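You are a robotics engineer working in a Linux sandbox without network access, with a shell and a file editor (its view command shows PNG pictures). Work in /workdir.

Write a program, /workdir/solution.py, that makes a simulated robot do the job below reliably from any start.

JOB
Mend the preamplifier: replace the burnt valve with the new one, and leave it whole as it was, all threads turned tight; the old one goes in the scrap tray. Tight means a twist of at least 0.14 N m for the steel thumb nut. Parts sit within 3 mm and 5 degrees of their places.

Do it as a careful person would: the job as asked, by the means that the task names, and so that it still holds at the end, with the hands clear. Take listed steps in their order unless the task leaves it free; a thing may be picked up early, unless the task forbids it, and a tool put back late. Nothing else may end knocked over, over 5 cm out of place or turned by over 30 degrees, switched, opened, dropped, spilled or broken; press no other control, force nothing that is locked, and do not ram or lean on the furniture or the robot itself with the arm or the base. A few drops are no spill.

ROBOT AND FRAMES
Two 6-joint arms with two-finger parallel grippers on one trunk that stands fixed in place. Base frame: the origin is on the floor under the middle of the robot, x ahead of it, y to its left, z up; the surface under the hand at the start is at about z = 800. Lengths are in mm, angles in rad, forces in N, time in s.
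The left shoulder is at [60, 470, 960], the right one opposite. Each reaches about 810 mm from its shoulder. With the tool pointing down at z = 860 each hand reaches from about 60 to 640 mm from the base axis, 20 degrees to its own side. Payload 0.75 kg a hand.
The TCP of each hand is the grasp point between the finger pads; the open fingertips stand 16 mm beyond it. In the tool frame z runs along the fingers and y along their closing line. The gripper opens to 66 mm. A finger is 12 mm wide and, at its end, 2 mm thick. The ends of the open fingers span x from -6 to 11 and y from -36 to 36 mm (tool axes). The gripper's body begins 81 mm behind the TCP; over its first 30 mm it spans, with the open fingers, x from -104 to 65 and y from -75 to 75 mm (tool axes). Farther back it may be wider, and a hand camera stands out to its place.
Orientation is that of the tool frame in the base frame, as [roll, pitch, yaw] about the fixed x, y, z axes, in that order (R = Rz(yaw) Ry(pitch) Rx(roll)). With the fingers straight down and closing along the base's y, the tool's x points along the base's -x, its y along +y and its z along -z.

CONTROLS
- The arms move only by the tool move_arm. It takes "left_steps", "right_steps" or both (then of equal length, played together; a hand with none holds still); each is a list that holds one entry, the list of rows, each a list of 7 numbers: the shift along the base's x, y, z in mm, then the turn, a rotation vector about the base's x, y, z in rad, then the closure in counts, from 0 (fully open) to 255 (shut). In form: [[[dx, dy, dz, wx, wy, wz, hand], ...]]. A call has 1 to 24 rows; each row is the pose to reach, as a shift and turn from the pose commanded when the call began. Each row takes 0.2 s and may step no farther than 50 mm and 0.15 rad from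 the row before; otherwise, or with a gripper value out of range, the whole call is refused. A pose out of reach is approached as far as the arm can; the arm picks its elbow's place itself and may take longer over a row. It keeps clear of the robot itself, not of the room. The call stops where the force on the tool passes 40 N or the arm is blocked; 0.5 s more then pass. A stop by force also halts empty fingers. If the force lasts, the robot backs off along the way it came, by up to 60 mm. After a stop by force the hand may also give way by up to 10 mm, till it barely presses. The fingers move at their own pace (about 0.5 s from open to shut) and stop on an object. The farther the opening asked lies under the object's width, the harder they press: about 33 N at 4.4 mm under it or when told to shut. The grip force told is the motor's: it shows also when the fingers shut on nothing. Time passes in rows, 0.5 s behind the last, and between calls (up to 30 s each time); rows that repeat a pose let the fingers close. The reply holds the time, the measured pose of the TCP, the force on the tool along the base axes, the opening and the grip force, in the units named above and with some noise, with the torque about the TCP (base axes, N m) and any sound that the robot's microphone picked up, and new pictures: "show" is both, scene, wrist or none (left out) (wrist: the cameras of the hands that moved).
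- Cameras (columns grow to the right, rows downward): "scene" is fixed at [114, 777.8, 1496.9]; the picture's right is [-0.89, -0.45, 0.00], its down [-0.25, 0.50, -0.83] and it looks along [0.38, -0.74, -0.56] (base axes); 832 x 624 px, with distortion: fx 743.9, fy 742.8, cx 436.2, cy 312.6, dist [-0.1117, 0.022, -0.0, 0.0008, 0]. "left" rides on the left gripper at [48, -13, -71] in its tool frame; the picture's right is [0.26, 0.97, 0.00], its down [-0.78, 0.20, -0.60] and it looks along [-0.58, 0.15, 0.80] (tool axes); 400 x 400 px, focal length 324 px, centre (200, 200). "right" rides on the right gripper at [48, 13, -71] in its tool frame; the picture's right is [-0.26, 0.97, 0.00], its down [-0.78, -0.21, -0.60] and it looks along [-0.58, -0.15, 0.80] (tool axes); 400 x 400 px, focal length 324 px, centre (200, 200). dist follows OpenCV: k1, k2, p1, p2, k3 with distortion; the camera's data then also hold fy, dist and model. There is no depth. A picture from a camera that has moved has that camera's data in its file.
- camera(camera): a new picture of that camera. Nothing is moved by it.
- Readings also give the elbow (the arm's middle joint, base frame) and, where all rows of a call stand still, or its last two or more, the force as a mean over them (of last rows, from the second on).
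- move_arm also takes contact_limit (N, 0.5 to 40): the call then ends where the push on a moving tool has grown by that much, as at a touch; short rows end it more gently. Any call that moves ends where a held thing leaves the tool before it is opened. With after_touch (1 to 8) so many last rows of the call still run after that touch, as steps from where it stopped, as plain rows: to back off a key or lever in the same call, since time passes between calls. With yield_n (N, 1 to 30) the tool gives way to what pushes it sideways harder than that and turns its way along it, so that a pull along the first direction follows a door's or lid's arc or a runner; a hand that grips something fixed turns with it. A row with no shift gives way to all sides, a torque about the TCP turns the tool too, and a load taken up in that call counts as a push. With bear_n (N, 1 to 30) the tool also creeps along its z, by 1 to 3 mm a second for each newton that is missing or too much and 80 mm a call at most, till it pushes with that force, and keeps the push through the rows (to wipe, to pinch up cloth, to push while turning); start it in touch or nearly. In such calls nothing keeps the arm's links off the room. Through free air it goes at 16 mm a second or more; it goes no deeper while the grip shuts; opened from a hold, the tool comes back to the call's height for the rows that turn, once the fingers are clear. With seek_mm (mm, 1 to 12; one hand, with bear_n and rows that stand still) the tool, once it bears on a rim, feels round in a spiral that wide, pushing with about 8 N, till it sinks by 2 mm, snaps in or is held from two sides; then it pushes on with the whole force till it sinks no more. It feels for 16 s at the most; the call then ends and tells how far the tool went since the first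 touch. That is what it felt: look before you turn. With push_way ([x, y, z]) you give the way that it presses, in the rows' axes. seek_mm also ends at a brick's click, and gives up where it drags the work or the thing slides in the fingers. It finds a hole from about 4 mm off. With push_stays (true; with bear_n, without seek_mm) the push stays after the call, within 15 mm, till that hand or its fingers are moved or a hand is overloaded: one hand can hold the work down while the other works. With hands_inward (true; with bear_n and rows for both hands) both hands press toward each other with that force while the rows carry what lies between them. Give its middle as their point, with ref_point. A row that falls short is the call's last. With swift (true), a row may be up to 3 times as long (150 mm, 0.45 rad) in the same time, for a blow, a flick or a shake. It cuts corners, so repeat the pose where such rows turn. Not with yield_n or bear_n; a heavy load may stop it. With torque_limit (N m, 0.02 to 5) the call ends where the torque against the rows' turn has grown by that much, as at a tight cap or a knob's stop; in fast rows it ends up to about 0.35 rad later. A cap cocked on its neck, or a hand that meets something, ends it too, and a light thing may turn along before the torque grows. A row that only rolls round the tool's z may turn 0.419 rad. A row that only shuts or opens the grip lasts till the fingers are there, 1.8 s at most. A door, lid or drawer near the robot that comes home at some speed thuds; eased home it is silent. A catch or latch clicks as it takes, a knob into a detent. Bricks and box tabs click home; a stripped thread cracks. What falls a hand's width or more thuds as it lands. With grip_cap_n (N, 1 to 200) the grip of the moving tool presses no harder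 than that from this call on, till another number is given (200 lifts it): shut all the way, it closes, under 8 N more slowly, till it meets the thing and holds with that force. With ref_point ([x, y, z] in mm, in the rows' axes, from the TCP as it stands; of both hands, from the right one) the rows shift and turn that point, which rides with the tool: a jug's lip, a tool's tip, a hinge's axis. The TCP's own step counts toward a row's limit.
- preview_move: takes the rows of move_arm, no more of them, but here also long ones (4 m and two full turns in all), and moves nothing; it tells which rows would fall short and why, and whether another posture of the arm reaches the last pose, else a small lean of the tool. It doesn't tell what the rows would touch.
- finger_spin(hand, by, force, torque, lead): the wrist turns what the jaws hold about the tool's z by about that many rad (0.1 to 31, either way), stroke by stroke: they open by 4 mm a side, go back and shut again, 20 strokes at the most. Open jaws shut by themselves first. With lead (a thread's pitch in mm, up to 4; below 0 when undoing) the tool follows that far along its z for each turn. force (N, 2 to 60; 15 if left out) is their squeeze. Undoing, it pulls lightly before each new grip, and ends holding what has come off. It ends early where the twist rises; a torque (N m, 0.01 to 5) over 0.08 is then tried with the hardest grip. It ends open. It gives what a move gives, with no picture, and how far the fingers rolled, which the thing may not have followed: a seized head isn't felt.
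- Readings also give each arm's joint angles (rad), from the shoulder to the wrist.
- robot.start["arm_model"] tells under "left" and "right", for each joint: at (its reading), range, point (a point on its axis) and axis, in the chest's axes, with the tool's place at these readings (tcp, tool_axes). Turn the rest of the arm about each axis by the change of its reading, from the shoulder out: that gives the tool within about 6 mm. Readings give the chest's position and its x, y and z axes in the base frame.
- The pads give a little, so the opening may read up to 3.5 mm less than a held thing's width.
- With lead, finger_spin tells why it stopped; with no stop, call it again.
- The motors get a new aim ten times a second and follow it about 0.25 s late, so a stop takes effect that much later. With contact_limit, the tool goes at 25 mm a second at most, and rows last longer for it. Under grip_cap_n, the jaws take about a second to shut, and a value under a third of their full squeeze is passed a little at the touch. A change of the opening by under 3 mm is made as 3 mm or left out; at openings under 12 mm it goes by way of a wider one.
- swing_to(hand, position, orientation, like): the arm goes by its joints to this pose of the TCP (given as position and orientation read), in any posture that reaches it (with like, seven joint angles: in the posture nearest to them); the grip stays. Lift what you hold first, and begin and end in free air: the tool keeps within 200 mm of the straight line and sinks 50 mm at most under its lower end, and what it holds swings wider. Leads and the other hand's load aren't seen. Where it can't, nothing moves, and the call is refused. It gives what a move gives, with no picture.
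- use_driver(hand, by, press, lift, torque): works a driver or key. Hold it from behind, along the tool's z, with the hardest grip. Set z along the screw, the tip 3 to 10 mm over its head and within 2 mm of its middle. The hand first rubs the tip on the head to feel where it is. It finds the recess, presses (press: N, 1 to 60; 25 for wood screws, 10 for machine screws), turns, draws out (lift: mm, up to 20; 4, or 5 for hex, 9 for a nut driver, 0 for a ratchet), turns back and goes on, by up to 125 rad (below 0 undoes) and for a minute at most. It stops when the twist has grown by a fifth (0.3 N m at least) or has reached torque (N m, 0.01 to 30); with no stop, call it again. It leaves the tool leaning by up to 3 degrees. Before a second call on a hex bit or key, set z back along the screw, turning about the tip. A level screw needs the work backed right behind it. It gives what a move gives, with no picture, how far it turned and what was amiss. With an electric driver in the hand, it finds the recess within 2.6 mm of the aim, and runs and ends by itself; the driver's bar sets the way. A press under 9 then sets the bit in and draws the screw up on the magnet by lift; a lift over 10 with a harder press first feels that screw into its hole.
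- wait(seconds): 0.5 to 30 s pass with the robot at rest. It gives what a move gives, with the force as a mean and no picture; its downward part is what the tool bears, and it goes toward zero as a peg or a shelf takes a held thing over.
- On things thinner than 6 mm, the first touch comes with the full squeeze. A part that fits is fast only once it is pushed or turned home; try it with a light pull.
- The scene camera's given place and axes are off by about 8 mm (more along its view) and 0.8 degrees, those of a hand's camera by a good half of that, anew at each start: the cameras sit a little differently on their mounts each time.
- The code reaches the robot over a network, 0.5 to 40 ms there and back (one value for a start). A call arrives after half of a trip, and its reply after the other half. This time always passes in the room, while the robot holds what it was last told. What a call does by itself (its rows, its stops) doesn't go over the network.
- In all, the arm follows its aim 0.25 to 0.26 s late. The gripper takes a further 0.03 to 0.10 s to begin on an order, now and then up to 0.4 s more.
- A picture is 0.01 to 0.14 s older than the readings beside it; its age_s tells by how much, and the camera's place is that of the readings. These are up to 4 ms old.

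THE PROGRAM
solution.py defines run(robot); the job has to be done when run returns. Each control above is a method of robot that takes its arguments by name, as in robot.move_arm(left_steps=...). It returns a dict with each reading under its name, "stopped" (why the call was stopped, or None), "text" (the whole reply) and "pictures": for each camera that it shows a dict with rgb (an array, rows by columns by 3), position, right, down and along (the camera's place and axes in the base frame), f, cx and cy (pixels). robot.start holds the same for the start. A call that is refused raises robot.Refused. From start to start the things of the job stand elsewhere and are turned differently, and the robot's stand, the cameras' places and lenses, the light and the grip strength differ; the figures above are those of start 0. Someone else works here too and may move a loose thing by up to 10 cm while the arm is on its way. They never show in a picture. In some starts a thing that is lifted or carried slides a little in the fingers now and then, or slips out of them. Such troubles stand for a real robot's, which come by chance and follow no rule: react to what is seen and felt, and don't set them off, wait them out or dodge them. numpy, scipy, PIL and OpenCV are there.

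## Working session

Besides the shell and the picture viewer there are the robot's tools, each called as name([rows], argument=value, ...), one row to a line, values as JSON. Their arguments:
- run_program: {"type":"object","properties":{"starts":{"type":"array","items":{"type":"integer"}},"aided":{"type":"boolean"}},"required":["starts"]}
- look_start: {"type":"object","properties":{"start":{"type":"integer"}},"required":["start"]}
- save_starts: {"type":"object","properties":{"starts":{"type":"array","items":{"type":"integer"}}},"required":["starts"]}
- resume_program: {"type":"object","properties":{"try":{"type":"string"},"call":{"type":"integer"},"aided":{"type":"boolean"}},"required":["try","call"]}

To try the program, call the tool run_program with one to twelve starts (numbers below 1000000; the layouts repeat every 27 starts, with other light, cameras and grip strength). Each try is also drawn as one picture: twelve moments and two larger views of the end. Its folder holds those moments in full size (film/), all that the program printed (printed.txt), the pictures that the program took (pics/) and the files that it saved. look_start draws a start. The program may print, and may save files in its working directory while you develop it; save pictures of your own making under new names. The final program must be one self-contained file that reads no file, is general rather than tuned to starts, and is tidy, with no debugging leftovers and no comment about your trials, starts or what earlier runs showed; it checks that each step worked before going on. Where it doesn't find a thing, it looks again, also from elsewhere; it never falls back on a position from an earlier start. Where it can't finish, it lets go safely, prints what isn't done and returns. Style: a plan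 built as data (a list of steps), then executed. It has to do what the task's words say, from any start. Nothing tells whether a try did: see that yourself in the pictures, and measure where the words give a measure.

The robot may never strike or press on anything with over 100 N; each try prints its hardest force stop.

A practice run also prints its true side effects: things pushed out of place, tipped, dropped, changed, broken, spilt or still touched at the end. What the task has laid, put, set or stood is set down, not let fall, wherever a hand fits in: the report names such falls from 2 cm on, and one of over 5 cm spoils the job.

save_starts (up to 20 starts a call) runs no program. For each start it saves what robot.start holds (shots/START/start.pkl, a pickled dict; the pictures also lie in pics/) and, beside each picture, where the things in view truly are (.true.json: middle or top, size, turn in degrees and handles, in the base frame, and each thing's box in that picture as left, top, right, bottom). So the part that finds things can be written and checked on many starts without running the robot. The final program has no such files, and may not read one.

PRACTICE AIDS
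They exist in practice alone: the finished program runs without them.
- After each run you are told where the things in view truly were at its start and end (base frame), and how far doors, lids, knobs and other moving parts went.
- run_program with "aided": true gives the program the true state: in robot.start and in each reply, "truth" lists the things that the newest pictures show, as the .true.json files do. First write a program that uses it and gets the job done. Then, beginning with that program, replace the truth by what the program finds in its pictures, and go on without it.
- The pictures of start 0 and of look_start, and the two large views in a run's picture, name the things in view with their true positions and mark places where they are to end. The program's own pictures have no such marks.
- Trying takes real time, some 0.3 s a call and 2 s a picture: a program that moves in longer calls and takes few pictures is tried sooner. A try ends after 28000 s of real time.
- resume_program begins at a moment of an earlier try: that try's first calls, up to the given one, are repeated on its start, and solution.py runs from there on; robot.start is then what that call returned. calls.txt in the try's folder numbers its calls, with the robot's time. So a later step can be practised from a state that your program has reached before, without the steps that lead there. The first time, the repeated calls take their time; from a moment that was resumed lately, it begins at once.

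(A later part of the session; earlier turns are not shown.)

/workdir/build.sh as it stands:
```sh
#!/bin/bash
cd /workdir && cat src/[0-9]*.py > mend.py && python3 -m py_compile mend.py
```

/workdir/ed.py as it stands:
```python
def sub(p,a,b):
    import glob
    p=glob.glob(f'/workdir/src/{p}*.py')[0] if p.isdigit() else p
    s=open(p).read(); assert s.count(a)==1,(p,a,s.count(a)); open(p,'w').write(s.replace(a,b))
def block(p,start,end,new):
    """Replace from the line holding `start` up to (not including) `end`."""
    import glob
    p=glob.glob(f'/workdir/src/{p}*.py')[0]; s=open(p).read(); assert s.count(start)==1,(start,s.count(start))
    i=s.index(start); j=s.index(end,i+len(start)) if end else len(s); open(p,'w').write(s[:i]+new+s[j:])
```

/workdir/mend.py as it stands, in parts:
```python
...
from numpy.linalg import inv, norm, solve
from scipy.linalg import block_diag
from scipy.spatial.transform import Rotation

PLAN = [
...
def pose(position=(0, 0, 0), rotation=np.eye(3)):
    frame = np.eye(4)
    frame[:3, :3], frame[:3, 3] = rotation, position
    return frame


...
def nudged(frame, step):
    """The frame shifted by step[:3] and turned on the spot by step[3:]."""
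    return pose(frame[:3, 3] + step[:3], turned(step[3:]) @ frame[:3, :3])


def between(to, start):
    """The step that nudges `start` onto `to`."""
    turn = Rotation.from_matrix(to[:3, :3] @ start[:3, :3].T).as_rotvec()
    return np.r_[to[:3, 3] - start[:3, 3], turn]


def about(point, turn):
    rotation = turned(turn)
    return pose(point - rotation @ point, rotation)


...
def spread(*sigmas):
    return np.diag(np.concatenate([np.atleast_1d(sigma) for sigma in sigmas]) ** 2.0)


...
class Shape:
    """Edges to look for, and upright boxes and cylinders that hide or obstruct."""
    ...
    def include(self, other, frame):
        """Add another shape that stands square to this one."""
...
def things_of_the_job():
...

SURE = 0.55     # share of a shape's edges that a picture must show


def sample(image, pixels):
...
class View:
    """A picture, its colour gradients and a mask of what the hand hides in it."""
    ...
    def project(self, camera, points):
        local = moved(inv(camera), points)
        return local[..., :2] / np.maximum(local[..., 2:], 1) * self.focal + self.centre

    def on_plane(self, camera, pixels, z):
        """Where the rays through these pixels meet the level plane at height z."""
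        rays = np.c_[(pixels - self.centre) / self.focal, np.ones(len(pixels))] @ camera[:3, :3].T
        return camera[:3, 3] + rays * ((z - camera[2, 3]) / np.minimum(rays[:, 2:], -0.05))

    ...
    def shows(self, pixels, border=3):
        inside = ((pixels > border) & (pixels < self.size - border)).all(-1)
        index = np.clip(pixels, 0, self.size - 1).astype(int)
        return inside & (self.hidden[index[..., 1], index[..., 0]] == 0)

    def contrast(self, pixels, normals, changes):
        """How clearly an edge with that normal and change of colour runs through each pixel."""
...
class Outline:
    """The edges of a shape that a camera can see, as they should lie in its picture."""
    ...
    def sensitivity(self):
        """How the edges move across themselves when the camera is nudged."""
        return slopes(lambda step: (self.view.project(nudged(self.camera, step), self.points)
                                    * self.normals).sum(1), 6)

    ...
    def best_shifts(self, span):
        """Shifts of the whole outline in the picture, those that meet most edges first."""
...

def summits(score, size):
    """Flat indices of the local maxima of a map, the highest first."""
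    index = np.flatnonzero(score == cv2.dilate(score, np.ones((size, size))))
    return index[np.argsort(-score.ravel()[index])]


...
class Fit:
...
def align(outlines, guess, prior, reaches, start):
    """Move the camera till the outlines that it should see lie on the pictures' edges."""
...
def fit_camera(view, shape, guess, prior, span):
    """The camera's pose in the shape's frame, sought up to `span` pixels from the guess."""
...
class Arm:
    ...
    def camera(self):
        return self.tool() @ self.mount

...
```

```bash
cd /workdir; echo ---18; tail -30 runs/037_start18/trace.txt | cut -c1-200; echo ---3; cat runs/037_start3/trace.txt | cut -c1-200; echo ---24; tail -22 runs/037_start24/trace.txt | cut -c1-200
```

```text
---18
 354   557   trim [-0.7  0.5  0.1  0.4  0.4 -0.1] -> [ 0.6 -0.4  4.3  0.  -0.  -0.2] 1 True
 355   559   land 6.3 [1.5 0.2 6.9] [ 7.3 -9.5  8.9]
 356   560   pull -9 [  2.8  -2.  915.6] [  8.6 -12.9  17.3] 26.9 lifting -12.4
 356   560   touch -0.7 [ 1.3  1.7 -0.7  0.2  0.1 -0.1] seat [ 2.1 -0.3]
 360   564   trim [-0.5 -0.9  5.4  0.   0.2 -0.2] -> [ 0.8 -0.6  5.  -0.1 -0.2 -0.1] 3 True
 361   566   land 7.0 [0.5 0.1 6.3] [ 3.3 -4.5  4.3]
 362   567   pull -9 [  0.9  -0.3 909.3] [ 1.6 -2.4  7.7] 26.9 lifting -6.7
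 363   568   pull -9 [  0.5   0.2 908.9] [-8.1 11.1  7.1] 26.9 lifting -10.7
 363   568   touch -7.4 [-2.1  0.2 -7.4 -0.1  1.2 -0.1] seat [-0.9  2.7]
 363   568   enter can left pinch [  0.5   0.2 908.9] yaw -60 tilt 1 [-8.1 11.1  7.1] 26.9 
 364   569   pull -10 [  0.7  -0.1 908.6] [ 6.3 -9.4 15.9] 26.9 lifting -12.5
 365   570   pull -12 [  0.8  -0.1 908.4] [-1.4  3.2 15.3] 26.9 lifting -15.9
 366   570   pull -14 [  0.5   0.2 908.2] [-1.5  1.4 18.4] 26.9 lifting -18.6
 367   572    ! heard: snap
 367   572   pull -16 [  0.3   0.2 907.2] [-9.  11.5 16.9] 26.9 lifting -20.5
 370   575   release can left pinch [ -0.7   1.2 943.5] yaw -60 tilt 1 [-13.5  19.6  -5.4] 43.9 
 370   575 STEP 8 put_on guard
 373   581   sight left 0.79 253 [ 0.3 -0.1 -0.  -0.   0.   0.1] at [ 24.8 241.8 891.2]
 373   581   thing 0.9 196 [ 0.3 -1.7 -0.4  0.  -0.1  0.6]
 375   583   sight left 0.74 77 [ 0.  -0.1  0.  -0.   0.   0. ] at [ 22.7 240.9 856.4]
 375   583   thing 0.92 203 [ 0.2  0.3  0.2 -0.  -0.2 -0. ]
 377   585   trim [ 2.  -2.3  2.1 -0.4 -0.4 -0.4] -> [ 0.9 -0.1  2.  -0.1 -0.2  0.1] 2 False
 379   587   trim [ 1.4 -0.8  5.5 -0.2 -0.5  0.2] -> [-0.5  0.1  0.2  0.1  0.3  0.1] 1 True
 380   588   take guard left pinch [ 19.4 245.5 826.7] yaw -90 tilt 1 [-0.5  0.3 -0.4] 66.0 [([416.0, 260.0, 823.0], -91.0, 0)]
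 381   590   shut guard left pinch [ 19.8 245.3 826.8] yaw -90 tilt 0 [ 2.  -0.5 -0.9] 51.0 
 382   591   lift guard left pinch [ 18.  246.1 847. ] yaw -90 tilt 1 [-0.2 -0.4 -8.2] 51.0 
 383   594    ! stopped in row 7 (left hand): the held thing left the tool; the commanded pose is now the measured one
 383   594 MISHAP stopped in row 7 (left hand): the held thing left the tool; the commanded pose is now the measured one
 388   602   sight left 0.84 381 [ 0.1 -0.4  0.1 -0.  -0.  -0.3] at [ -42.5   10.8 1063.4]
 388   602 MISHAP the guard is nowhere to be seen
---3
   0     0 STEP 0 find_work amplifier
   6     3   mount [ 2.7 -1.5  3.8 -0.2 -0.4  0.2]
  12     7   mount [ 5.1  0.9 -8.8 -0.  -0.3  0.3]
  14    10   sight left 0.53 511 [0. 0. 0. 0. 0. 0.] at [-124.   115.9 1142.8]
  14    10   sight left 0.25 559 [0. 0. 0. 0. 0. 0.] at [   6.   115.9 1142.8]
  14    10   sight left 0.31 452 [0. 0. 0. 0. 0. 0.] at [-344.   185.9 1142.8]
  16    17   sight left 0.6 810 [-21.7  -5.8   4.8  -0.5  -4.4  -1.5] at [-151.7    5.6 1135.3]
  18    21   sight left 0.48 750 [0. 0. 0. 0. 0. 0.] at [ -31.7  -19.8 1077.2]
  18    21   sight left 0.5 745 [0. 0. 0. 0. 0. 0.] at [ -31.7  -19.8 1077.2]
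  18    21 MISHAP the amplifier is not where it was
  24    28   mount [-0.4 -0.1 -0.2 -0.   0.2 -0.1]
  30    32   mount [ 0. -0. -0. -0. -0. -0.]
  32    33   sight left 0.49 752 [0. 0. 0. 0. 0. 0.] at [ -34.4  -17.7 1077.4]
  32    33   sight left 0.21 373 [0. 0. 0. 0. 0. 0.] at [  75.6  -17.7 1077.4]
  32    33   sight left 0.26 370 [0. 0. 0. 0. 0. 0.] at [  75.6  -27.7 1077.4]
  34    40   sight left 0.57 754 [ 3.2 -1.3 -0.7  0.  -0.2 -0.5] at [-155.6    8.2 1127.8]
  36    44   sight left 0.45 747 [0. 0. 0. 0. 0. 0.] at [ -30.8  -20.5 1076.5]
  36    44   sight left 0.5 749 [0. 0. 0. 0. 0. 0.] at [ -30.8  -20.5 1076.5]
  36    44 MISHAP the amplifier is not where it was
---24
  67   118   roll 3.142  [  1.8  92.7 955.7] [ 2.8 -0.2  6.3] twist -0.01 19.5 q6 1.568
  70   125   roll 3.142  [  1.5  92.6 956.6] [ 2.8 -0.3  6.7] twist -0.03 19.5 q6 1.578
  73   132   roll 3.142  [  0.7  91.7 958.7] [ 6.3 -2.   7.4] twist -0.06 19.5 q6 1.571
  76   138   roll 3.142  [  0.7  91.7 957.2] [ 2.3 -0.6  4. ] twist -0.04 19.5 q6 1.566
  78   141   sight left 0.7 452 [ 0.6  0.1 -0.  -0.  -0.  -0.2] at [ -2.3  87.3 964.2]
  80   145   roll 3.142  [  1.1  91.5 960.1] [ 5.9 -1.8  8.7] twist -0.03 19.5 q6 1.568
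  82   150   roll 3.142  [  1.   91.6 958.3] [ 2.9 -1.4  4.9] twist 0.02 19.5 q6 1.576
  83   151   shut left nut left pinch [  0.9  91.6 958.2] yaw 68 tilt 0 [ 6.3 -1.4  6. ] 19.5 
  84   152   pull 8 [  0.8  91.4 958.3] [ -5.2   2.  -13.6] 19.5 lifting 11.4
  85   153   pull 0 [  0.8  91.5 958.3] [-2.3  1.5 -2.5] 19.5 lifting 1.3
  88   159   roll 3.142  [  0.7  92.9 957.8] [-2.7  1.6  1. ] twist 0.0 19.5 q6 1.571
  89   160   shut left nut left pinch [  0.8  92.8 957.9] yaw 68 tilt 0 [-3.   1.8  0.4] 19.5 
  90   161   pull 8 [  1.1  93.  959.4] [ 1.4 -0.4 -6.9] 19.5 lifting 7.7
  91   162   pull 10 [  1.6  92.7 962.2] [-2.4  1.1 -7.6] 19.5 lifting 6.5
  92   162   pull 12 [  3.1  92.2 965.7] [-0.3 -0.6 -6.3] 19.5 lifting 6.3
  92   162   unscrew left nut left pinch [  3.1  92.2 965.7] yaw 68 tilt 1 [-0.3 -0.6 -6.3] 19.5 
  93   164   lift left nut left pinch [  1.8  92.3 976.3] yaw 68 tilt 1 [ 0.5  0.1 -6.6] 19.5 
  94   168    ! heard: thud
  94   168    ! stopped in row 14 (left hand): the held thing left the tool; the commanded pose is now the measured one
  94   168 MISHAP stopped in row 14 (left hand): the held thing left the tool; the commanded pose is now the measured one
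  99   174   sight left 0.84 525 [-1.6 -1.  -0.2  0.   0.  -0.3] at [ -36.    -5.4 1071.4]
  99   174 MISHAP the left nut is nowhere to be seen
```

```bash
cd /workdir && sed -n '/STEP 9/,$p' runs/037_start13/trace.txt | cut -c1-170 | head -150
```

```text
 489   701 STEP 9 put_on left nut
 492   710   thing 0.62 85 [-0.5 -1.2  0.3  0.  -0.   0. ]
 494   711   thing 0.71 85 [-0.3  0.2  0.6  0.  -0.  -0. ]
 496   713   trim [ 0.6 -0.1  3.1 -0.1 -0.1 -0.1] -> [-0.   0.1 -0.4  0.   0.3 -0.1] 1 True
 497   714   take left nut left pinch [-99.6 188.8 827.8] yaw 15 tilt 0 [-5.6  2.7 -0.9] 31.0 [([386.0, 353.0, 822.0], 38.0, 0), ([385.0, 415.0, 822.0], -4.0, 0)]
 498   715   shut left nut left pinch [-99.5 188.3 828. ] yaw 15 tilt 0 [-4.3  1.2  0.4] 19.5 
 499   716   lift left nut left pinch [-100.7  189.   848.1] yaw 15 tilt 0 [ 1.1  1.  -8. ] 19.5 
 501   720   sight left 0.8 182 [-0.4 -1.3 -0.   0.   0.  -0. ] at [   0.6   85.6 1017.8]
 501   720   slide 0.69 [-0.1 -0.   0.2  0.  -0.2  0. ] err (array([ 1.5,  0.1, -1.1]), 0)
 503   722   sight left 0.83 155 [-0. -0.  0.  0.  0. -0.] at [  3.   86.1 989.4]
 503   722   slide 0.72 [ 0.1 -0.  -0.1  0.  -0.3  0. ] err (array([ 1.2, -0.4, -0.9]), 0)
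 504   724   hover left nut left pinch [  0.4  88.  971. ] yaw -27 tilt 1 [ 2.1 -1.6  4. ] 19.5 
 508   728   trim [-2.  -6.4  6.3 -0.  -0.1 -0.4] -> [-0.1 -0.2  3.6 -0.1  0.  -0. ] 4 True
 509   730   land 5.6 [ 2.6  4.2 12.1] [-10.8   5.7   1.6]
 510   731   pull -9 [  2.9  94.4 965.6] [ 5.1 -1.5 14.6] 19.5 lifting -12.4
 510   731   touch 0.9 [ 0.5  0.2  0.9 -0.1  0.1  0. ] seat [2.7 4.4]
 517   739   trim [1.6 5.5 4.3 0.3 0.4 0. ] -> [-0.5 -1.2  4.  -0.3  0.3 -0.6] 6 False
 518   740   land 6.0 [ 0.1 -1.6 11.3] [-7.8  4.3  1.3]
 519   741   pull -9 [  0.6  88.4 965.8] [ 4.6 -2.4 14.9] 19.5 lifting -12.7
 519   741   touch 0.2 [ 0.9 -1.2  0.2 -0.4  0.4 -0.6] seat [ 0.3 -1.5]
 521   743   trim [-0.7 -0.4  5.   0.1  0.5 -0.3] -> [ 0.2  0.3  3.7  0.3  0.2 -0.4] 1 True
 522   745   land 5.7 [-0.1  0.7  9.3] [-4.8  2.4  1. ]
 523   746   pull -9 [  0.2  90.7 959.5] [ 5.2 -2.1 10.8] 19.5 lifting -8.5
 524   747   pull -9 [  0.2  90.7 959.4] [ 9.5 -5.1 16.2] 19.5 lifting -11.8
 524   747   touch -6.2 [ 0.1  0.4 -6.2  0.2  1.  -0.4] seat [-0.2  0.9]
 524   747   enter left nut left pinch [  0.2  90.7 959.4] yaw -27 tilt 2 [ 9.5 -5.1 16.2] 19.5 
 524   747   settle left nut left pinch [  0.2  90.7 959.4] yaw -27 tilt 2 [ 9.5 -5.1 16.2] 19.5 
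 525   748   roll -1.571  [  1.5  91.2 959.4] [-2.4  2.1 -1.7] twist -0.01 19.5 q6 -1.521
 531   759   roll -3.142  [  1.4  90.8 959.4] [-3.5  2.   0.3] twist 0.06 19.8 q6 -1.57
 535   767   roll -3.142  [  1.6  91.3 956.3] [-2.   2.8  2.3] twist 0.01 19.7 q6 -1.574
 537   770   sight left 0.69 181 [ 0.3 -0.6 -0.2  0.   0.  -0. ] at [  1.2  93.4 962.9]
 539   773   roll -3.142  [  1.8  90.5 956.5] [ 5.7 -2.1  6.3] twist -0.0 19.7 q6 -1.576
 543   781   roll -3.142  [  1.2  90.2 958.2] [-4.4  3.2  0.9] twist -0.04 19.7 q6 -1.575
 545   787   roll -3.142  [  1.1  90.6 956.8] [-2.2  1.8 -0.3] twist 0.02 19.7 q6 -1.576
 547   793   roll -3.142  [  0.6  90.1 955.1] [-1.8  1.2  2.5] twist 0.02 19.7 q6 -1.58
 549   796   sight left 0.72 183 [ 0.5 -0.  -0.  -0.  -0.  -0.1] at [  0.5  92.8 962. ]
 551   800   roll -3.142  [  1.1  89.9 955.4] [-1.9  2.4  2.2] twist -0.05 19.8 q6 -1.567
 554   807   roll -3.142  [  1.   89.7 954.9] [ 1.6 -0.6  3.9] twist 0.06 19.7 q6 -1.581
 557   814   roll -3.142  [  1.   89.7 954. ] [ 2.2 -1.4  3.8] twist 0.01 19.7 q6 -1.577
 563   824   roll -3.142  [  1.1  90.5 954.5] [-4.9  2.4  0.9] twist 0.02 19.7 q6 -1.571
 565   827   sight left 0.72 179 [ 0.4 -0.4 -0.1 -0.   0.  -0.1] at [  1.4  93.9 959.5]
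 567   830   roll -3.142  [  1.5  90.3 955. ] [-5.2  3.4 -0.1] twist -0.03 19.7 q6 -1.58
 570   837   roll -3.142  [  0.9  90.8 954.6] [1.6 0.5 2.7] twist 0.03 20.7 q6 -1.581
 574   845   roll -3.142  [  4.1  96.6 952.8] [5.  1.2 3. ] twist 0.09 19.3 q6 -1.58
 577   852   roll -3.142  [  3.8  96.8 953.1] [-3.6  4.9 -0.4] twist 0.1 19.3 q6 -1.571
 579   856   sight left 0.63 182 [ 1.4 -0.3 -0.  -0.   0.  -0.2] at [  0.7  93.7 961. ]
 582   861   roll -3.142  [  4.8  96.4 954.1] [2.5 1.5 0. ] twist 0.12 19.3 q6 -1.575
 585   868   roll -3.142  [  6.6 102.9 952.4] [-0.5  5.7 -0.4] twist 0.01 12.3 q6 -1.579
 585   868 MISHAP the fingers lost the left nut
 591   878   sight left 0.8 518 [ 0.2  0.7  0.2 -0.   0.  -0.8] at [ -30.9   -4.8 1056.2]
 593   882   sight left 0.75 404 [ 0.   0.3  0.2  0.  -0.  -0. ] at [   1.3   87.7 1013.4]
 595   884   sight left 0.68 272 [-0.   0.   0.1  0.  -0.  -0. ] at [  3.5  88.1 979.4]
 597   886   trim [ 1.2 -0.6  0.3  0.1 -0.3 -0. ] -> [-1.1 -0.3  0.1  0.1  0.5 -0.1] 2 True
 601   890   trim [ 1.7  1.1  2.1  0.2 -0.  -0.1] -> [ 0.1  0.1 -0.1  0.1 -0.1 -0.7] 3 True
 602   891   take left nut left pinch [ -0.3  90.4 953.7] yaw -28 tilt 0 [-6.   2.2 -3.2] 30.7 [([482.0, 256.0, 949.0], -19.0, 0), ([385.0, 415.0, 822.0], -4.0, 0)]
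 605   897   roll -3.142  [  4.2  96.6 951.8] [-4.8  4.6 -1. ] twist 0.06 19.9 q6 -1.557
 610   907    ! stopped in row 10 (left hand): the torque grew by the amount asked; the commanded pose is now the measured one
 610   907   roll -3.142 STOP [  0.7  91.3 953.2] [-5.8  2.6 -5.3] twist 0.01 19.9 q6 -1.058
 610   907   screw_down left nut left pinch [  0.7  91.3 953.2] yaw -91 tilt 0 [-5.8  2.6 -5.3] 19.9 
 612   908   sight left 0.71 240 [ 0.3  0.1  0.1  0.   0.  -0.2] at [  2.9  88.  960.6]
 616   913   roll -0.03  [  0.6  90.7 954.9] [-4.1  1.1  2.5] twist 0.12 20.4 q6 -0.012
 617   914   roll -0.021  [  0.5  90.6 954.8] [-2.   1.6  3.7] twist 0.1 20.3 q6 -0.034
 618   914   roll -0.023  [  0.5  90.7 954.8] [-3.6  1.2  2.3] twist 0.07 20.2 q6 -0.06
 619   915   roll -0.026  [  0.6  90.7 954.8] [-1.7  1.5  2.6] twist 0.05 20.0 q6 -0.09
 620   916   roll -0.028  [  0.4  90.8 954.9] [-4.2  3.1  1. ] twist -0.0 19.8 q6 -0.12
 621   916   roll -0.03  [  0.1  91.1 954.8] [-4.   1.6  0.8] twist 0.02 19.6 q6 -0.151
 622   917   roll -0.03  [  0.1  91.  954.7] [-2.2  2.6  3. ] twist 0.09 19.5 q6 -0.176
 623   918   roll -0.024  [ -0.1  91.1 954.7] [-3.5  1.1  2.6] twist 0.19 19.5 q6 -0.192
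 624   919   roll -0.014  [  0.2  91.1 954.5] [ 1.8 -0.1  6.7] twist 0.19 19.4 q6 -0.2
 625   919   roll -0.014  [ -0.   91.2 954.6] [-3.6  1.8  3.8] twist 0.19 19.4 q6 -0.214
 626   920   roll -0.014  [  0.   91.2 954.6] [-9.8  5.   0.2] twist 0.25 19.4 q6 -0.221
 627   921   roll -0.008  [ -0.   91.3 954.5] [-2.9  1.1  5. ] twist 0.29 19.3 q6 -0.227
 628   922   roll -0.004  [ -0.   91.2 954.5] [ 3.2 -1.2  8.1] twist 0.28 19.3 q6 -0.231
 629   922   roll -0.005  [ -0.1  91.3 954.7] [-10.1   4.9   0.2] twist 0.29 19.4 q6 -0.238
 630   923   roll -0.004  [ -0.1  91.3 954.7] [-1.3  0.5  2.8] twist 0.28 19.4 q6 -0.242
 631   924   roll -0.005  [  0.   91.3 954.5] [ 7.7 -3.3  8.2] twist 0.28 19.4 q6 -0.246
 632   924   roll -0.005  [  0.   91.3 954.6] [ 8.8 -4.1 10.8] twist 0.31 19.4 q6 -0.251
 633   925   roll -0.002  [ -0.   91.4 954.6] [ 7.7 -3.7 10.4] twist 0.26 19.4 q6 -0.255
 634   926   roll -0.007  [ -0.1  91.4 954.6] [-3.1  1.2  2.8] twist 0.34 19.4 q6 -0.259
 635   927   roll -0.001  [ -0.   91.3 954.6] [-2.7  0.7  3.9] twist 0.31 19.4 q6 -0.264
 635   927   tighten left nut left pinch [ -0.   91.3 954.6] yaw -46 tilt 0 [-2.7  0.7  3.9] 19.4 
 638   930   release left nut left pinch [ -0.6  91.4 976.9] yaw -46 tilt 0 [ 4.1 -1.4 -5.7] 31.4 
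 638   930 STEP 10 put_on right nut
 640   934   sight left 0.84 74 [-0.8  0.3 -0.3  0.   0.   0.1] at [-95.1 249.2 889.7]
 640   934   thing 0.53 85 [ 1.5 -0.8  0.3  0.  -0.   0. ]
 642   936   thing 0.81 85 [-0.6  0.3  0.9  0.  -0.  -0. ]
 643   937   trim [ 2.2 -1.1  1.8 -0.2 -0.5 -0.3] -> [ 0.7  0.   0.4  0.  -0.2 -0.4] 1 True
 646   940   trim [ 1.3  0.2  4.6 -0.1 -0.3 -0. ] -> [ 0.7 -0.5  1.2  0.  -0.1 -0.4] 2 True
 647   941   take right nut left pinch [-94.  250.8 829.4] yaw -15 tilt 8 [ 2.2  0.1 -0.1] 31.0 [([385.0, 415.0, 822.0], -4.0, 0)]
 648   942   shut right nut left pinch [-94.  250.8 829.4] yaw -15 tilt 8 [ 2.2  0.8 -0.6] 20.4 
 649   944   lift right nut left pinch [-95.1 251.2 849.4] yaw -15 tilt 8 [ 0.9  0.2 -8. ] 20.4 
 652   950   sight left 0.76 131 [ 1.4 -0.9  0.1 -0.   0.   0.1] at [   3.1  -91.5 1016.9]
 652   950   slide 0.85 [ 0.2 -0.1 -0.3  0.  -0.2  0. ] err (array([-0.1, -0.1, -1.3]), 4)
 654   952   sight left 0.77 104 [-0.   0.1  0.1 -0.  -0.   0. ] at [  1.6 -92.7 991. ]
 654   952   slide 0.85 [-0.1 -0.   0.  -0.  -0.2  0. ] err (array([ 0. ,  0.6, -1.3]), 1)
 655   954   hover right nut left pinch [ -0.  -90.  969.1] yaw -44 tilt 7 [-14.9  12.4  -5. ] 20.4 
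 656   955   trim [-4.1 -3.2  2.8 -0.   0.4 -0.1] -> [-0.1  0.   4.8 -0.2  0.3  0.3] 1 True
 657   956   land 6.8 [ 3.6  3.7 11.6] [-3.   2.3  6.8]
 658   957   pull -9 [  4.5 -86.8 966.7] [ 6.  -6.8 16.1] 20.3 lifting -12.1
 658   957   touch 0.4 [ 0.3  0.3  0.4 -0.2  0.4  0.3] seat [3.9 3.6]
 663   963   trim [ 3.4  3.6  5.   0.1 -0.2  0.1] -> [-0.3  0.3  3.3  0.3 -0.2 -0.4] 4 True
 664   964   land 5.3 [0.7 0.5 7.2] [ 4.7 -4.8  5. ]
 665   965   pull -9 [  1.1 -89.5 960.1] [ 12.2 -12.5  17.6] 20.2 lifting -10.6
 666   966   pull -9 [  1.2 -89.5 960.1] [ 12.4 -11.1  18.7] 20.2 lifting -11.9
 666   966   touch -6.6 [-0.2  1.2 -6.6  0.5  0.4 -0.3] seat [0.7 1. ]
 666   966   enter right nut left pinch [  1.2 -89.5 960.1] yaw -44 tilt 7 [ 12.4 -11.1  18.7] 20.2 
 666   966   settle right nut left pinch [  1.2 -89.5 960.1] yaw -44 tilt 7 [ 12.4 -11.1  18.7] 20.2 
 667   967   roll -1.047  [  1.6 -89.  959.2] [-0.3 -0.4  3.1] twist 0.07 20.0 q6 -0.993
 671   974   roll -2.094  [  1.  -90.3 959.9] [ 4.1 -3.5  7.1] twist 0.02 20.8 q6 -1.052
 678   983 MISHAP the fingers do not get round the right nut
 683   988   sight left 0.82 610 [-0.3 -0.   0.1 -0.   0.  -0.1] at [ -30.5   -5.5 1058.2]
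 685   992   sight left 0.69 246 [ 0.5  0.2 -0.   0.   0.   0. ] at [   0.9  -89.5 1015. ]
 687   994   sight left 0.68 203 [-0.2  0.   0.1  0.  -0.  -0. ] at [  0.  -91.2 981.6]
 688   995   trim [-1.  -0.2 -2.2 -0.1  0.  -0.1] -> [ 0.6 -0.  -1.8  0.1 -0.2 -0.1] 1 True
 693  1000   trim [-0.6 -0.8  2.8 -0.2  0.  -0.1] -> [ 0.2 -0.4 -0.4  0.2  0.1 -0.1] 4 True
 694  1001   take right nut left pinch [ -0.2 -89.7 957.9] yaw -44 tilt 8 [ 1.6 -1.5  1.2] 30.8 [([485.0, 76.0, 953.0], 150.0, 0)]
 696  1004   roll -2.094  [  1.4 -88.4 957.7] [-14.1  14.9   0.2] twist 0.05 21.7 q6 -1.051
 702  1013   roll -2.094  [  1.6 -88.2 955.8] [-7.4  7.6  0.8] twist 0.03 20.3 q6 -1.049
 704  1016   sight left 0.66 289 [-0.2 -0.1 -0.1  0.  -0.  -0.2] at [  0.6 -87.4 963.5]
 706  1019   roll -2.094  [  0.9 -90.6 956.2] [-12.8  13.   -0.8] twist 0.01 20.5 q6 -1.049
 709  1024   roll -2.094  [  1.2 -89.  957.1] [-12.   11.7   0.1] twist 0.03 21.4 q6 -1.049
 713  1031   roll -2.094  [  1.7 -88.2 951.2] [-9.   9.5  0. ] twist 0.07 19.9 q6 -1.058
 720  1042   roll -2.094  [  1.5 -88.5 953.4] [ 3.6 -0.9  3.1] twist 0.03 20.3 q6 -1.05
 722  1044   sight left 0.66 280 [ 0.2 -0.3  0.  -0.  -0.  -0.1] at [  1.2 -86.3 958.2]
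 726  1050   roll -2.094  [  1.4 -88.8 955.3] [ 6.8 -6.1  6.4] twist 0.07 21.4 q6 -1.049
 729  1056   roll -2.094  [  1.5 -88.  954.5] [ 7.1 -4.5  6.9] twist 0.03 20.3 q6 -1.052
 732  1062   roll -2.094  [  1.  -89.2 954.8] [-13.6  13.9  -0.1] twist 0.07 20.4 q6 -1.055
 735  1068   roll -2.094  [  0.9 -89.6 956.3] [ 6.4 -4.1  5.9] twist 0.03 21.2 q6 -1.052
 737  1070   sight left 0.68 291 [ 0.  -0.   0.  -0.   0.   0.1] at [  0.4 -88.  964.2]
 739  1074   roll -2.094  [  1.2 -88.7 951.9] [-12.5  12.   -0.1] twist 0.05 20.2 q6 -1.047
 743  1080   roll -2.094  [  0.9 -89.9 952.1] [-13.4  13.2  -0.4] twist 0.04 20.5 q6 -1.047
 748  1088   roll -2.094  [  1.  -89.  953.7] [-12.5  12.6  -0.8] twist -0.01 21.4 q6 -1.043
 751  1094   roll -2.094  [  1.4 -88.  953.4] [-11.1  11.2  -0.3] twist 0.04 20.3 q6 -1.052
 753  1097   sight left 0.7 286 [ 0.1 -0.2 -0.  -0.  -0.  -0. ] at [ -0.5 -88.4 960.7]
 756  1102   roll -2.094  [  1.  -90.5 952.1] [ 5.2 -4.1  5.3] twist 0.06 20.4 q6 -1.059
 762  1111   roll -2.094  [  1.  -89.3 952.3] [-12.1  11.7  -0.3] twist 0.01 20.8 q6 -1.05
 766  1118   roll -2.094  [  3.4 -82.  952.9] [-9.5 11.6  0.6] twist 0.14 19.7 q6 -1.046
 769  1125   roll -2.094  [  1.5 -88.  951.7] [-5.4  4.9 -1.1] twist 0.02 21.0 q6 -1.062
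 771  1127   sight left 0.66 277 [ 0.1  0.1  0.  -0.   0.   0.1] at [  0.9 -85.9 959.4]
 777  1135   roll -2.094  [  1.7 -86.3 950.5] [-2.2  4.   1.1] twist 0.27 20.9 q6 -1.031
 777  1135   screw_down right nut left pinch [  1.7 -86.3 950.5] yaw -105 tilt 8 [-2.2  4.   1.1] 20.9 
 779  1137   sight left 0.67 180 [ 0.3  0.6 -0.1  0.   0.  -0. ] at [ -2.  -91.7 958.8]
 782  1140   roll -0.03  [  1.  -89.5 952.7] [-9.8  9.7  0. ] twist 0.24 19.5 q6 -0.035
 783  1141   roll -0.009  [  0.9 -89.5 952.6] [-11.5   9.8  -0.6] twist 0.26 19.5 q6 -0.039
 784  1141   roll -0.007  [  0.9 -89.5 952.6] [-10.9   9.9  -0.2] twist 0.24 19.5 q6 -0.044
 785  1142   roll -0.009  [  1.  -89.5 952.6] [ 0.8 -1.   4.1] twist 0.28 19.5 q6 -0.054
 786  1143   roll -0.005  [  0.9 -89.5 952.7] [-11.6  10.   -0.3] twist 0.31 19.5 q6 -0.058
 787  1144   roll -0.002  [  0.9 -89.5 952.7] [-12.1  10.6  -0.4] twist 0.27 19.5 q6 -0.059
 788  1144   roll -0.006  [  0.9 -89.5 952.6] [-11.4  10.3   0.3] twist 0.28 19.5 q6 -0.061
 789  1145   roll -0.005  [  0.9 -89.4 952.7] [-12.   11.2   0.5] twist 0.3 19.5 q6 -0.07
```

```bash
cd /workdir && ls runs/037_start3/ov | head -20; python3 -c "
import cv2,numpy as np
a=[cv2.resize(cv2.imread(f'runs/037_start3/ov/{n}_amp.jpg'),(640,640),interpolation=cv2.INTER_AREA) for n in ('0016','0018')]
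cv2.imwrite('v/a.png',np.hstack(a))"
```

```text
0014.amp
0014_amp.jpg
0016.amp
0016_amp.jpg
0018.amp
0018_amp.jpg
0032.amp
0032_amp.jpg
0034.amp
0034_amp.jpg
0036.amp
0036_amp.jpg
```

View /workdir/v/a.png

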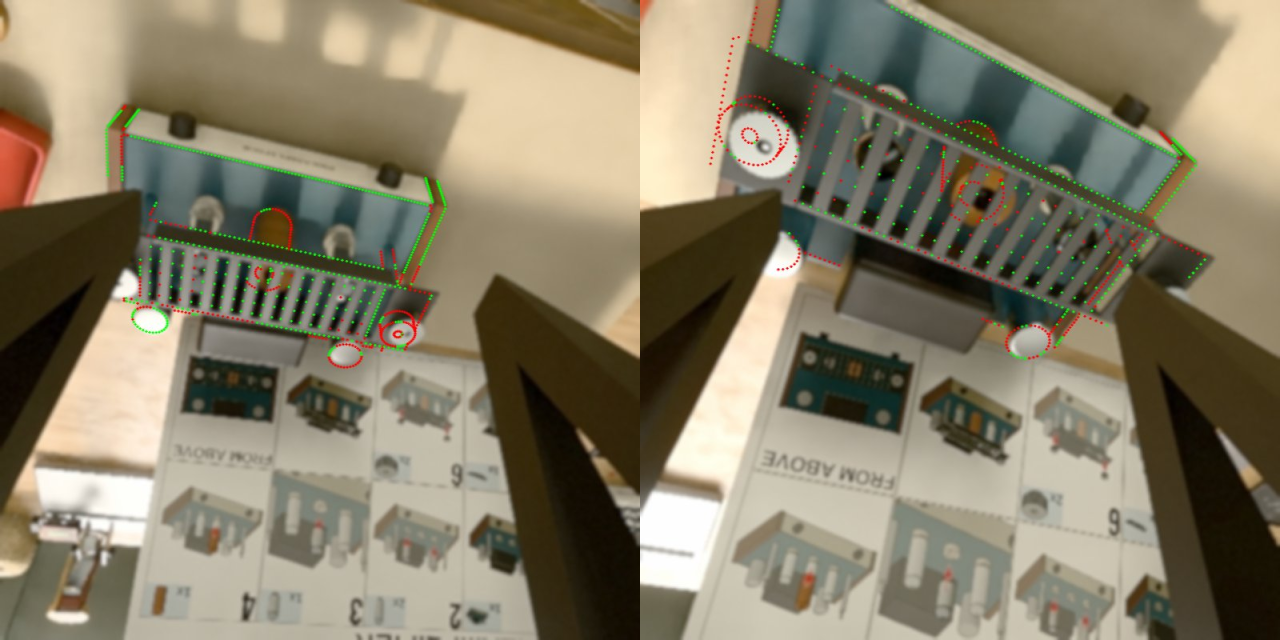

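```bash
cd /workdir && cat > t70.py <<'E'
import pickle,glob,sys,time,numpy as np,cv2
from mend import *
np.set_printoptions(precision=1,suppress=True,linewidth=200)
def load(f):
    d=pickle.load(open(f,'rb')); v=View(d['pic']); v.hidden=np.unpackbits(d['hidden'])[:160000].reshape(400,400).copy()
    T=things_of_the_job(); sh=Shape()
    for n in d['mounted']: sh.include(T[n].shape,T[n].place if n!='new valve' else T[n].seat)
    return d,v,sh
if __name__=='__main__':
  for n in ('0016','0018','0034','0036'):
    d,v,sh=load(f'runs/037_start3/ov/{n}.amp'); f=d['fit']; prior=inv(spread([20]*3,[.1]*3)); c=np.array([0,0,890.])
    print(n,round(f.support,2),f.frame[:3,3])
    for ax in range(3):
        for a in (-.1,-.05,.05,.1):
            st=about(c,np.eye(3)[ax]*a)@f.frame
            g=align(lambda at:[Outline(v,sh,at)],f.frame,prior,(8,6,5,4,3,2,2),st)
            print('  ',ax,a,round(g.support,2),between(g.frame,f.frame)*[1,1,1,57,57,57])
E
python3 t70.py
```

```text
0016 0.6 [-208.8   -6.  1198.2]
   0 -0.1 0.45 [-4.3 24.8 -0.7 -2.9 -0.6 -1.5]
   0 -0.05 0.59 [-3.1 -0.3 -1.2  0.  -0.5  0. ]
   0 0.05 0.59 [-3.1 -0.3 -1.2  0.  -0.5  0. ]
   0 0.1 0.79 [ -2.5 -28.6  -3.7   3.4  -0.6   1.7]
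   1 -0.1 0.59 [-3.1 -0.3 -1.2  0.  -0.5  0. ]
   1 -0.05 0.59 [-3.  -0.3 -1.1  0.  -0.5  0. ]
   1 0.05 0.59 [-3.  -0.4 -1.1  0.  -0.5  0. ]
   1 0.1 0.59 [-3.  -0.3 -1.1  0.  -0.5  0. ]
   2 -0.1 0.59 [-3.  -0.3 -1.1  0.  -0.5  0. ]
   2 -0.05 0.59 [-3.  -0.3 -1.1  0.  -0.5  0. ]
   2 0.05 0.59 [-3.1 -0.3 -1.2  0.  -0.5  0. ]
   2 0.1 0.59 [-3.  -0.3 -1.1  0.  -0.5  0. ]
0018 0.5 [ -88.5  -49.6 1143.3]
   0 -0.1 0.4 [-1.4 18.3  2.6 -3.  -0.1 -0.9]
   0 -0.05 0.52 [-0.5 -1.6  0.2  0.3 -0.1  0.1]
   0 0.05 0.53 [-0.5 -1.6  0.2  0.3 -0.1  0.1]
   0 0.1 0.8 [  2.4 -18.7  -7.3   3.4   0.2   0.6]
   1 -0.1 0.38 [-22.2  -1.3  -8.    0.3  -4.7   0. ]
   1 -0.05 0.46 [-9.9 -0.1 -2.8  0.1 -1.9 -0.4]
   1 0.05 0.42 [15.8  1.   3.8 -0.2  3.2 -0.1]
   1 0.1 0.42 [15.8  1.1  3.8 -0.2  3.2 -0.1]
   2 -0.1 0.35 [-5.8  3.8 -1.2 -0.1 -0.7 -2.3]
   2 -0.05 0.52 [-0.5 -1.6  0.2  0.3 -0.1  0.1]
   2 0.05 0.52 [-0.5 -1.6  0.2  0.3 -0.1  0.1]
   2 0.1 0.35 [ 6.4 -2.4  1.5  0.1  1.1  1.4]
0034 0.57 [-206.4   -5.3 1195. ]
   0 -0.1 0.45 [-0.2 22.5 -2.7 -2.6 -0.2 -1.3]
   0 -0.05 0.58 [-1.7 -1.7 -1.7  0.3 -0.4  0.1]
   0 0.05 0.59 [-1.7 -1.7 -1.7  0.3 -0.4  0.1]
   0 0.1 0.77 [ -2.9 -29.7  -4.4   3.6  -0.7   1.8]
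   1 -0.1 0.59 [-1.8 -1.7 -1.7  0.2 -0.4  0.1]
   1 -0.05 0.58 [-1.7 -1.7 -1.7  0.3 -0.3  0.1]
   1 0.05 0.59 [-1.6 -1.8 -1.7  0.3 -0.3  0.1]
   1 0.1 0.59 [-1.7 -1.7 -1.7  0.3 -0.4  0.1]
   2 -0.1 0.59 [-1.6 -1.8 -1.7  0.3 -0.3  0.1]
   2 -0.05 0.59 [-1.6 -1.8 -1.7  0.3 -0.3  0.1]
   2 0.05 0.58 [-1.7 -1.7 -1.7  0.3 -0.3  0.1]
   2 0.1 0.59 [-1.7 -1.6 -1.7  0.2 -0.4  0.1]
0036 0.5 [ -85.9  -51.1 1143.5]
   0 -0.1 0.36 [ 0.4 20.   0.3 -3.5  0.1 -1. ]
   0 -0.05 0.54 [-1.3 -1.3 -0.1  0.3 -0.3  0.1]
   0 0.05 0.54 [-1.3 -1.3 -0.1  0.3 -0.3  0.1]
   0 0.1 0.48 [ -0.7 -28.   -5.9   5.9  -0.4   0.9]
   1 -0.1 0.37 [-22.4  -0.4  -7.8   0.1  -4.7  -0.1]
   1 -0.05 0.45 [-10.6  -0.2  -2.9   0.2  -2.1  -0.5]
   1 0.05 0.42 [14.6  0.5  3.1 -0.1  2.9 -0.2]
   1 0.1 0.42 [14.6  0.7  3.1 -0.1  2.9 -0.2]
   2 -0.1 0.27 [-2.8  6.4  0.4 -0.4  0.1 -3.5]
   2 -0.05 0.54 [-1.3 -1.3 -0.1  0.3 -0.3  0.1]
   2 0.05 0.54 [-1.3 -1.3 -0.1  0.3 -0.3  0.1]
   2 0.1 0.39 [ 3.6 -1.8  0.8  0.1  0.6  0.9]
```

```bash
cd /workdir && python3 - <<'E'
from ed import *
block('30','def fit_camera(','def camera_prior','''def fit_camera(view, shape, guess, prior, span):
    """The camera's pose in the shape's frame, sought up to `span` pixels from the guess."""
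    def fit_from(start):
        reaches = (8, 6, 5, 4, 3, 2, 2) if span > 20 else (5, 4, 3, 2, 2)
        return align(lambda at: [Outline(view, shape, at)], guess, prior, reaches, start)

    def fits_around(camera):
        outline = Outline(view, shape, camera)
        for right, down in outline.best_shifts(span)[:1 + span // 20] if outline.count >= 20 else ():
            yield fit_from(nudged(camera, np.r_[0, 0, 0, camera[:3, :3] @ (down, -right, 0) * 0.85 / view.focal]))

    fits = [Fit(guess), *fits_around(guess)]
    if span > 30:
        for roll in (-0.06, 0.06):
            fits += fits_around(nudged(guess, np.r_[0, 0, 0, guess[:3, 2] * roll]))
        fits += fits_around(max(fits, key=Fit.merit).frame)
        for axis in np.eye(3)[[0, 1, 0]]:   # a row of bars also fits when it is seen from a little aside
            best = max(fits, key=Fit.merit)
            for angle in (-0.14, -0.09, 0.09, 0.14) if 0.4 < best.support < 0.75 else ():
                fits.append(fit_from(about(np.array([0, 0, 875.0]), axis * angle) @ best.frame))
    return max(fits, key=Fit.merit)


''')
E
./build.sh; cat > t71.py <<'E'
from t70 import *
rng=np.random.default_rng(1); res=[]
fs=[f for r in sorted(glob.glob('runs/0[23]*_start*')) for f in sorted(glob.glob(r+'/ov/*.amp'))[:7] if int(f[-8:-4])<40]
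print(len(fs))
t=time.time()
for f in fs[::2]:
    d,v,sh=load(f); fit=d['fit']
    if fit.support<.65: continue
    ref=fit.frame; out=[]
    for k in range(2):
        g=nudged(ref,rng.normal(size=6)*[18,18,8,.04,.04,.04])
        # the coarse finder puts the amplifier about right in the picture
        c=np.array([20,0,859.]); px=v.project(ref,c[None])+rng.normal(size=2)*8; g=pose(c-v.on_plane(g,px,859)[0])@g
        r=fit_camera(v,sh,g,inv(spread([40]*3,[.1]*3)),50); out.append((round(r.support,2),round(norm(between(r.frame,ref)[:3]))))
    print(f[5:],round(fit.support,2),out)
print(time.time()-t)
E
python3 t71.py
```

```text
83
029_start0/ov/0014.amp 0.84 [(np.float64(0.83), 0), (np.float64(0.82), 0)]
029_start0/ov/0018.amp 0.76 [(np.float64(0.77), 1), (np.float64(0.76), 1)]
029_start0/ov/0025.amp 0.83 [(np.float64(0.82), 0), (np.float64(0.83), 0)]
029_start0/ov/0029.amp 0.69 [(np.float64(0.77), 12), (np.float64(0.77), 12)]
029_start19/ov/0016.amp 0.77 [(np.float64(0.55), 13), (np.float64(0.77), 1)]
029_start19/ov/0021.amp 0.79 [(np.float64(0.37), 17), (np.float64(0.82), 0)]
029_start19/ov/0027.amp 0.77 [(np.float64(0.76), 0), (np.float64(0.44), 35)]
029_start24/ov/0014.amp 0.75 [(np.float64(0.51), 17), (np.float64(0.35), 47)]
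029_start24/ov/0018.amp 0.72 [(np.float64(0.46), 15), (np.float64(0.74), 0)]
029_start24/ov/0025.amp 0.82 [(np.float64(0.82), 0), (np.float64(0.82), 0)]
029_start24/ov/0029.amp 0.68 [(np.float64(0.74), 12), (np.float64(0.77), 1)]
029_start6/ov/0016.amp 0.79 [(np.float64(0.79), 0), (np.float64(0.79), 0)]
029_start6/ov/0021.amp 0.83 [(np.float64(0.45), 21), (np.float64(0.82), 0)]
029_start6/ov/0026.amp 0.75 [(np.float64(0.73), 1), (np.float64(0.73), 1)]
030_start13/ov/0014.amp 0.8 [(np.float64(0.79), 0), (np.float64(0.79), 1)]
030_start13/ov/0018.amp 0.78 [(np.float64(0.33), 32), (np.float64(0.77), 0)]
030_start13/ov/0025.amp 0.79 [(np.float64(0.79), 0), (np.float64(0.79), 0)]
030_start13/ov/0029.amp 0.67 [(np.float64(0.78), 20), (np.float64(0.79), 18)]
030_start19/ov/0016.amp 0.77 [(np.float64(0.78), 1), (np.float64(0.78), 1)]
030_start19/ov/0021.amp 0.83 [(np.float64(0.5), 14), (np.float64(0.83), 0)]
030_start19/ov/0027.amp 0.77 [(np.float64(0.39), 19), (np.float64(0.77), 0)]
030_start24/ov/0014.amp 0.75 [(np.float64(0.75), 0), (np.float64(0.76), 0)]
030_start24/ov/0018.amp 0.74 [(np.float64(0.73), 0), (np.float64(0.47), 15)]
030_start24/ov/0025.amp 0.81 [(np.float64(0.81), 0), (np.float64(0.81), 0)]
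030_start24/ov/0029.amp 0.71 [(np.float64(0.79), 7), (np.float64(0.82), 22)]
030_start6/ov/0016.amp 0.79 [(np.float64(0.79), 0), (np.float64(0.79), 0)]
030_start6/ov/0021.amp 0.84 [(np.float64(0.84), 0), (np.float64(0.84), 0)]
030_start6/ov/0026.amp 0.74 [(np.float64(0.44), 25), (np.float64(0.48), 18)]
037_start13/ov/0014.amp 0.8 [(np.float64(0.79), 0), (np.float64(0.79), 1)]
037_start13/ov/0018.amp 0.79 [(np.float64(0.77), 2), (np.float64(0.56), 16)]
037_start13/ov/0025.amp 0.79 [(np.float64(0.79), 0), (np.float64(0.79), 0)]
037_start13/ov/0029.amp 0.66 [(np.float64(0.79), 20), (np.float64(0.79), 21)]
037_start18/ov/0016.amp 0.79 [(np.float64(0.79), 0), (np.float64(0.36), 27)]
037_start18/ov/0021.amp 0.8 [(np.float64(0.49), 15), (np.float64(0.46), 16)]
037_start18/ov/0027.amp 0.77 [(np.float64(0.77), 0), (np.float64(0.53), 20)]
037_start24/ov/0014.amp 0.75 [(np.float64(0.5), 25), (np.float64(0.76), 0)]
037_start24/ov/0018.amp 0.72 [(np.float64(0.73), 1), (np.float64(0.38), 30)]
037_start24/ov/0025.amp 0.81 [(np.float64(0.81), 0), (np.float64(0.81), 0)]
037_start24/ov/0029.amp 0.7 [(np.float64(0.75), 19), (np.float64(0.76), 28)]
151.29719424247742
```

```bash
cd /workdir && cat > t72.py <<'E'
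from t70 import *
import mend
from scipy.ndimage import gaussian_filter1d, maximum_filter1d
def sweep(outline,covariance,span,seed=0,N=3000,rounds=7):
    """Annealed sampling of camera nudges on tables of edge contrast."""
    rng=np.random.default_rng(seed)
    some=slice(None,None,max(1,outline.count//300)); steps=np.arange(-span,span+1.)
    px=outline.pixels[some,None]+steps[:,None]*outline.normals[some,None]
    table=np.minimum(outline.view.contrast(px,outline.normals[some,None],outline.changes[some,None]),.1)*outline.view.shows(px,1)
    table=table*(1+1.0*outline.changes[some].any(1))[:,None]
    slope=outline.sensitivity()[some]; rows=np.arange(len(table))[:,None]
    cloud=rng.multivariate_normal(np.zeros(6),covariance,N); I=inv(covariance)
    for blur in np.geomspace(5,1,rounds):
        soft=gaussian_filter1d(maximum_filter1d(table,int(blur)|1,1),blur*.7,1); soft=soft-soft.mean(1,keepdims=True); soft[:,[0,-1]]=0
        sc=soft[rows,np.clip(np.rint(slope@cloud.T)+span,0,2*span).astype(int)].mean(0)
        best=cloud[np.argsort(-sc)[:N//15]]
        cloud=np.vstack([best,best[rng.integers(len(best),size=N)]+.35*(best[rng.integers(len(best),size=N)]-best[rng.integers(len(best),size=N)])])
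    return best
def fit2(view,shape,guess,prior,span,cov):
    fits=[Fit(guess)]
    ff=lambda st:align(lambda at:[Outline(view,shape,at)],guess,prior,(6,4,3,2,2),st)
    cam=guess
    for rnd in range(3):
        o=Outline(view,shape,cam)
        if o.count<20: break
        if rnd==0:
            r,d=o.best_shifts(span)[0]; cam=nudged(cam,np.r_[0,0,0,cam[:3,:3]@(d,-r,0)*.85/view.focal]); o=Outline(view,shape,cam)
        S=o.sensitivity(); C=inv(inv(cov)+S.T@S/len(S)/12**2)
        b=sweep(o,C,40,rnd); fits.append(ff(nudged(cam,b[0]))); cam=max(fits,key=Fit.merit).frame
    return max(fits,key=Fit.merit)
if __name__=='__main__':
  rng=np.random.default_rng(1); res=[]
  fs=[f for r in sorted(glob.glob('runs/0[23]*_start*')) for f in sorted(glob.glob(r+'/ov/*.amp'))[:7] if int(f[-8:-4])<40]
  t=time.time(); bad=0; n=0
  for f in fs[::2]:
    d,v,sh=load(f); fit=d['fit']
    if fit.support<.65: continue
    ref=fit.frame; out=[]
    for k in range(2):
        g=nudged(ref,rng.normal(size=6)*[18,18,8,.04,.04,.04])
        c=np.array([20,0,859.]); px=v.project(ref,c[None])+rng.normal(size=2)*8; g=pose(c-v.on_plane(g,px,859)[0])@g
        r=fit2(v,sh,g,inv(spread([40]*3,[.1]*3)),50,spread([25,25,15],[.06]*3)); out.append((float(round(r.support,2)),round(norm(between(r.frame,ref)[:3])))); n+=1
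        if r.support<fit.support-.06: bad+=1; print(f[5:],round(fit.support,2),out[-1])
  print(bad,n,time.time()-t)
E
python3 t72.py
```

```text
037_start18/ov/0021.amp 0.8 (0.47, 39)
1 78 37.88592195510864
```

```bash
cd /workdir && python3 - <<'E'
from ed import *
block('30','def fit_camera(','def camera_prior','''def fit_camera(view, shape, guess, prior, span):
    """The camera's pose in the shape's frame, sought up to `span` pixels from the guess."""
    def outlines(camera):
        return [Outline(view, shape, camera)]

    fits, outline = [Fit(guess)], Outline(view, shape, guess)
    for right, down in outline.best_shifts(span)[:1 + span // 20] if outline.count >= 20 else ():
        start = nudged(guess, np.r_[0, 0, 0, guess[:3, :3] @ (down, -right, 0) * 0.85 / view.focal])
        fits.append(align(outlines, guess, prior, (8, 6, 5, 4, 3, 2, 2) if span > 20 else (5, 4, 3, 2, 2), start))
        for _ in range(2 if span > 30 else 0):
            start = nudged(start, Outline(view, shape, start).best_nudge(prior))
            fits.append(align(outlines, guess, prior, (6, 4, 3, 2, 2), start))
            start = max(fits, key=Fit.merit).frame
    return max(fits, key=Fit.merit)


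''')
sub('30','''

def summits(''','''
    def best_nudge(self, prior, span=40, size=3000):
        """The nudge of the camera that meets most edges, found by sampling ever more closely."""
        if self.count < 20:
            return np.zeros(6)
        some = slice(None, None, max(1, self.count // 300))
        normals, changes, slope = self.normals[some, None], self.changes[some, None], self.sensitivity()[some]
        pixels = self.pixels[some, None] + np.arange(-span, span + 1.0)[:, None] * normals
        met = np.minimum(self.view.contrast(pixels, normals, changes), 0.1) * self.view.shows(pixels, 1)
        met *= 1 + changes.any(-1)
        cloud = RANDOM.multivariate_normal(np.zeros(6), inv(prior + slope.T @ slope / len(slope) / 12 ** 2), size)
        for blur in np.geomspace(5, 1, 7):
            soft = gaussian_filter1d(maximum_filter1d(met, int(blur) | 1), 0.7 * blur)
            soft -= soft.mean(1, keepdims=True)
            soft[:, [0, -1]] = 0
            columns = np.clip(np.rint(slope @ cloud.T) + span, 0, 2 * span).astype(int)
            best = cloud[np.argsort(-np.take_along_axis(soft, columns, 1).sum(0))[:size // 15]]
            a, b, c = best[RANDOM.integers(len(best), size=(3, size))]
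            cloud = np.vstack([best, a + 0.35 * (b - c)])
        return best[0]


def summits(''')
sub('30','''SURE = 0.55     # share of a shape's edges that a picture must show
''','''SURE = 0.55     # share of a shape's edges that a picture must show
RANDOM = np.random.default_rng(0)
''')
sub('10','from scipy.linalg import block_diag\n','from scipy.linalg import block_diag\nfrom scipy.ndimage import gaussian_filter1d, maximum_filter1d\n')
E
./build.sh; cat > t71.py <<'E'
from t70 import *
rng=np.random.default_rng(2); res=[]
fs=[f for r in sorted(glob.glob('runs/0[23]*_start*')) for f in sorted(glob.glob(r+'/ov/*.amp'))[:7] if int(f[-8:-4])<40]
t=time.time(); bad=n=0
for f in fs[1::2]:
    d,v,sh=load(f); fit=d['fit']
    ref=fit.frame
    if fit.support<.45: continue
    for k in range(2):
        g=nudged(ref,rng.normal(size=6)*[18,18,8,.04,.04,.04])
        c=np.array([20,0,859.]); px=v.project(ref,c[None])+rng.normal(size=2)*8; g=pose(c-v.on_plane(g,px,859)[0])@g
        r=fit_camera(v,sh,g,inv(spread([35,35,15],[.1]*3)),50); n+=1
        if r.support<max(fit.support-.06,.7): bad+=1; print(f[5:],round(fit.support,2),round(r.support,2),round(norm(between(r.frame,ref)[:3])))
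print(bad,n,time.time()-t)
E
python3 t71.py
```

```text
030_start19/ov/0018.amp 0.72 0.69 2
030_start24/ov/0016.amp 0.71 0.7 0
2 80 84.53932404518127
```

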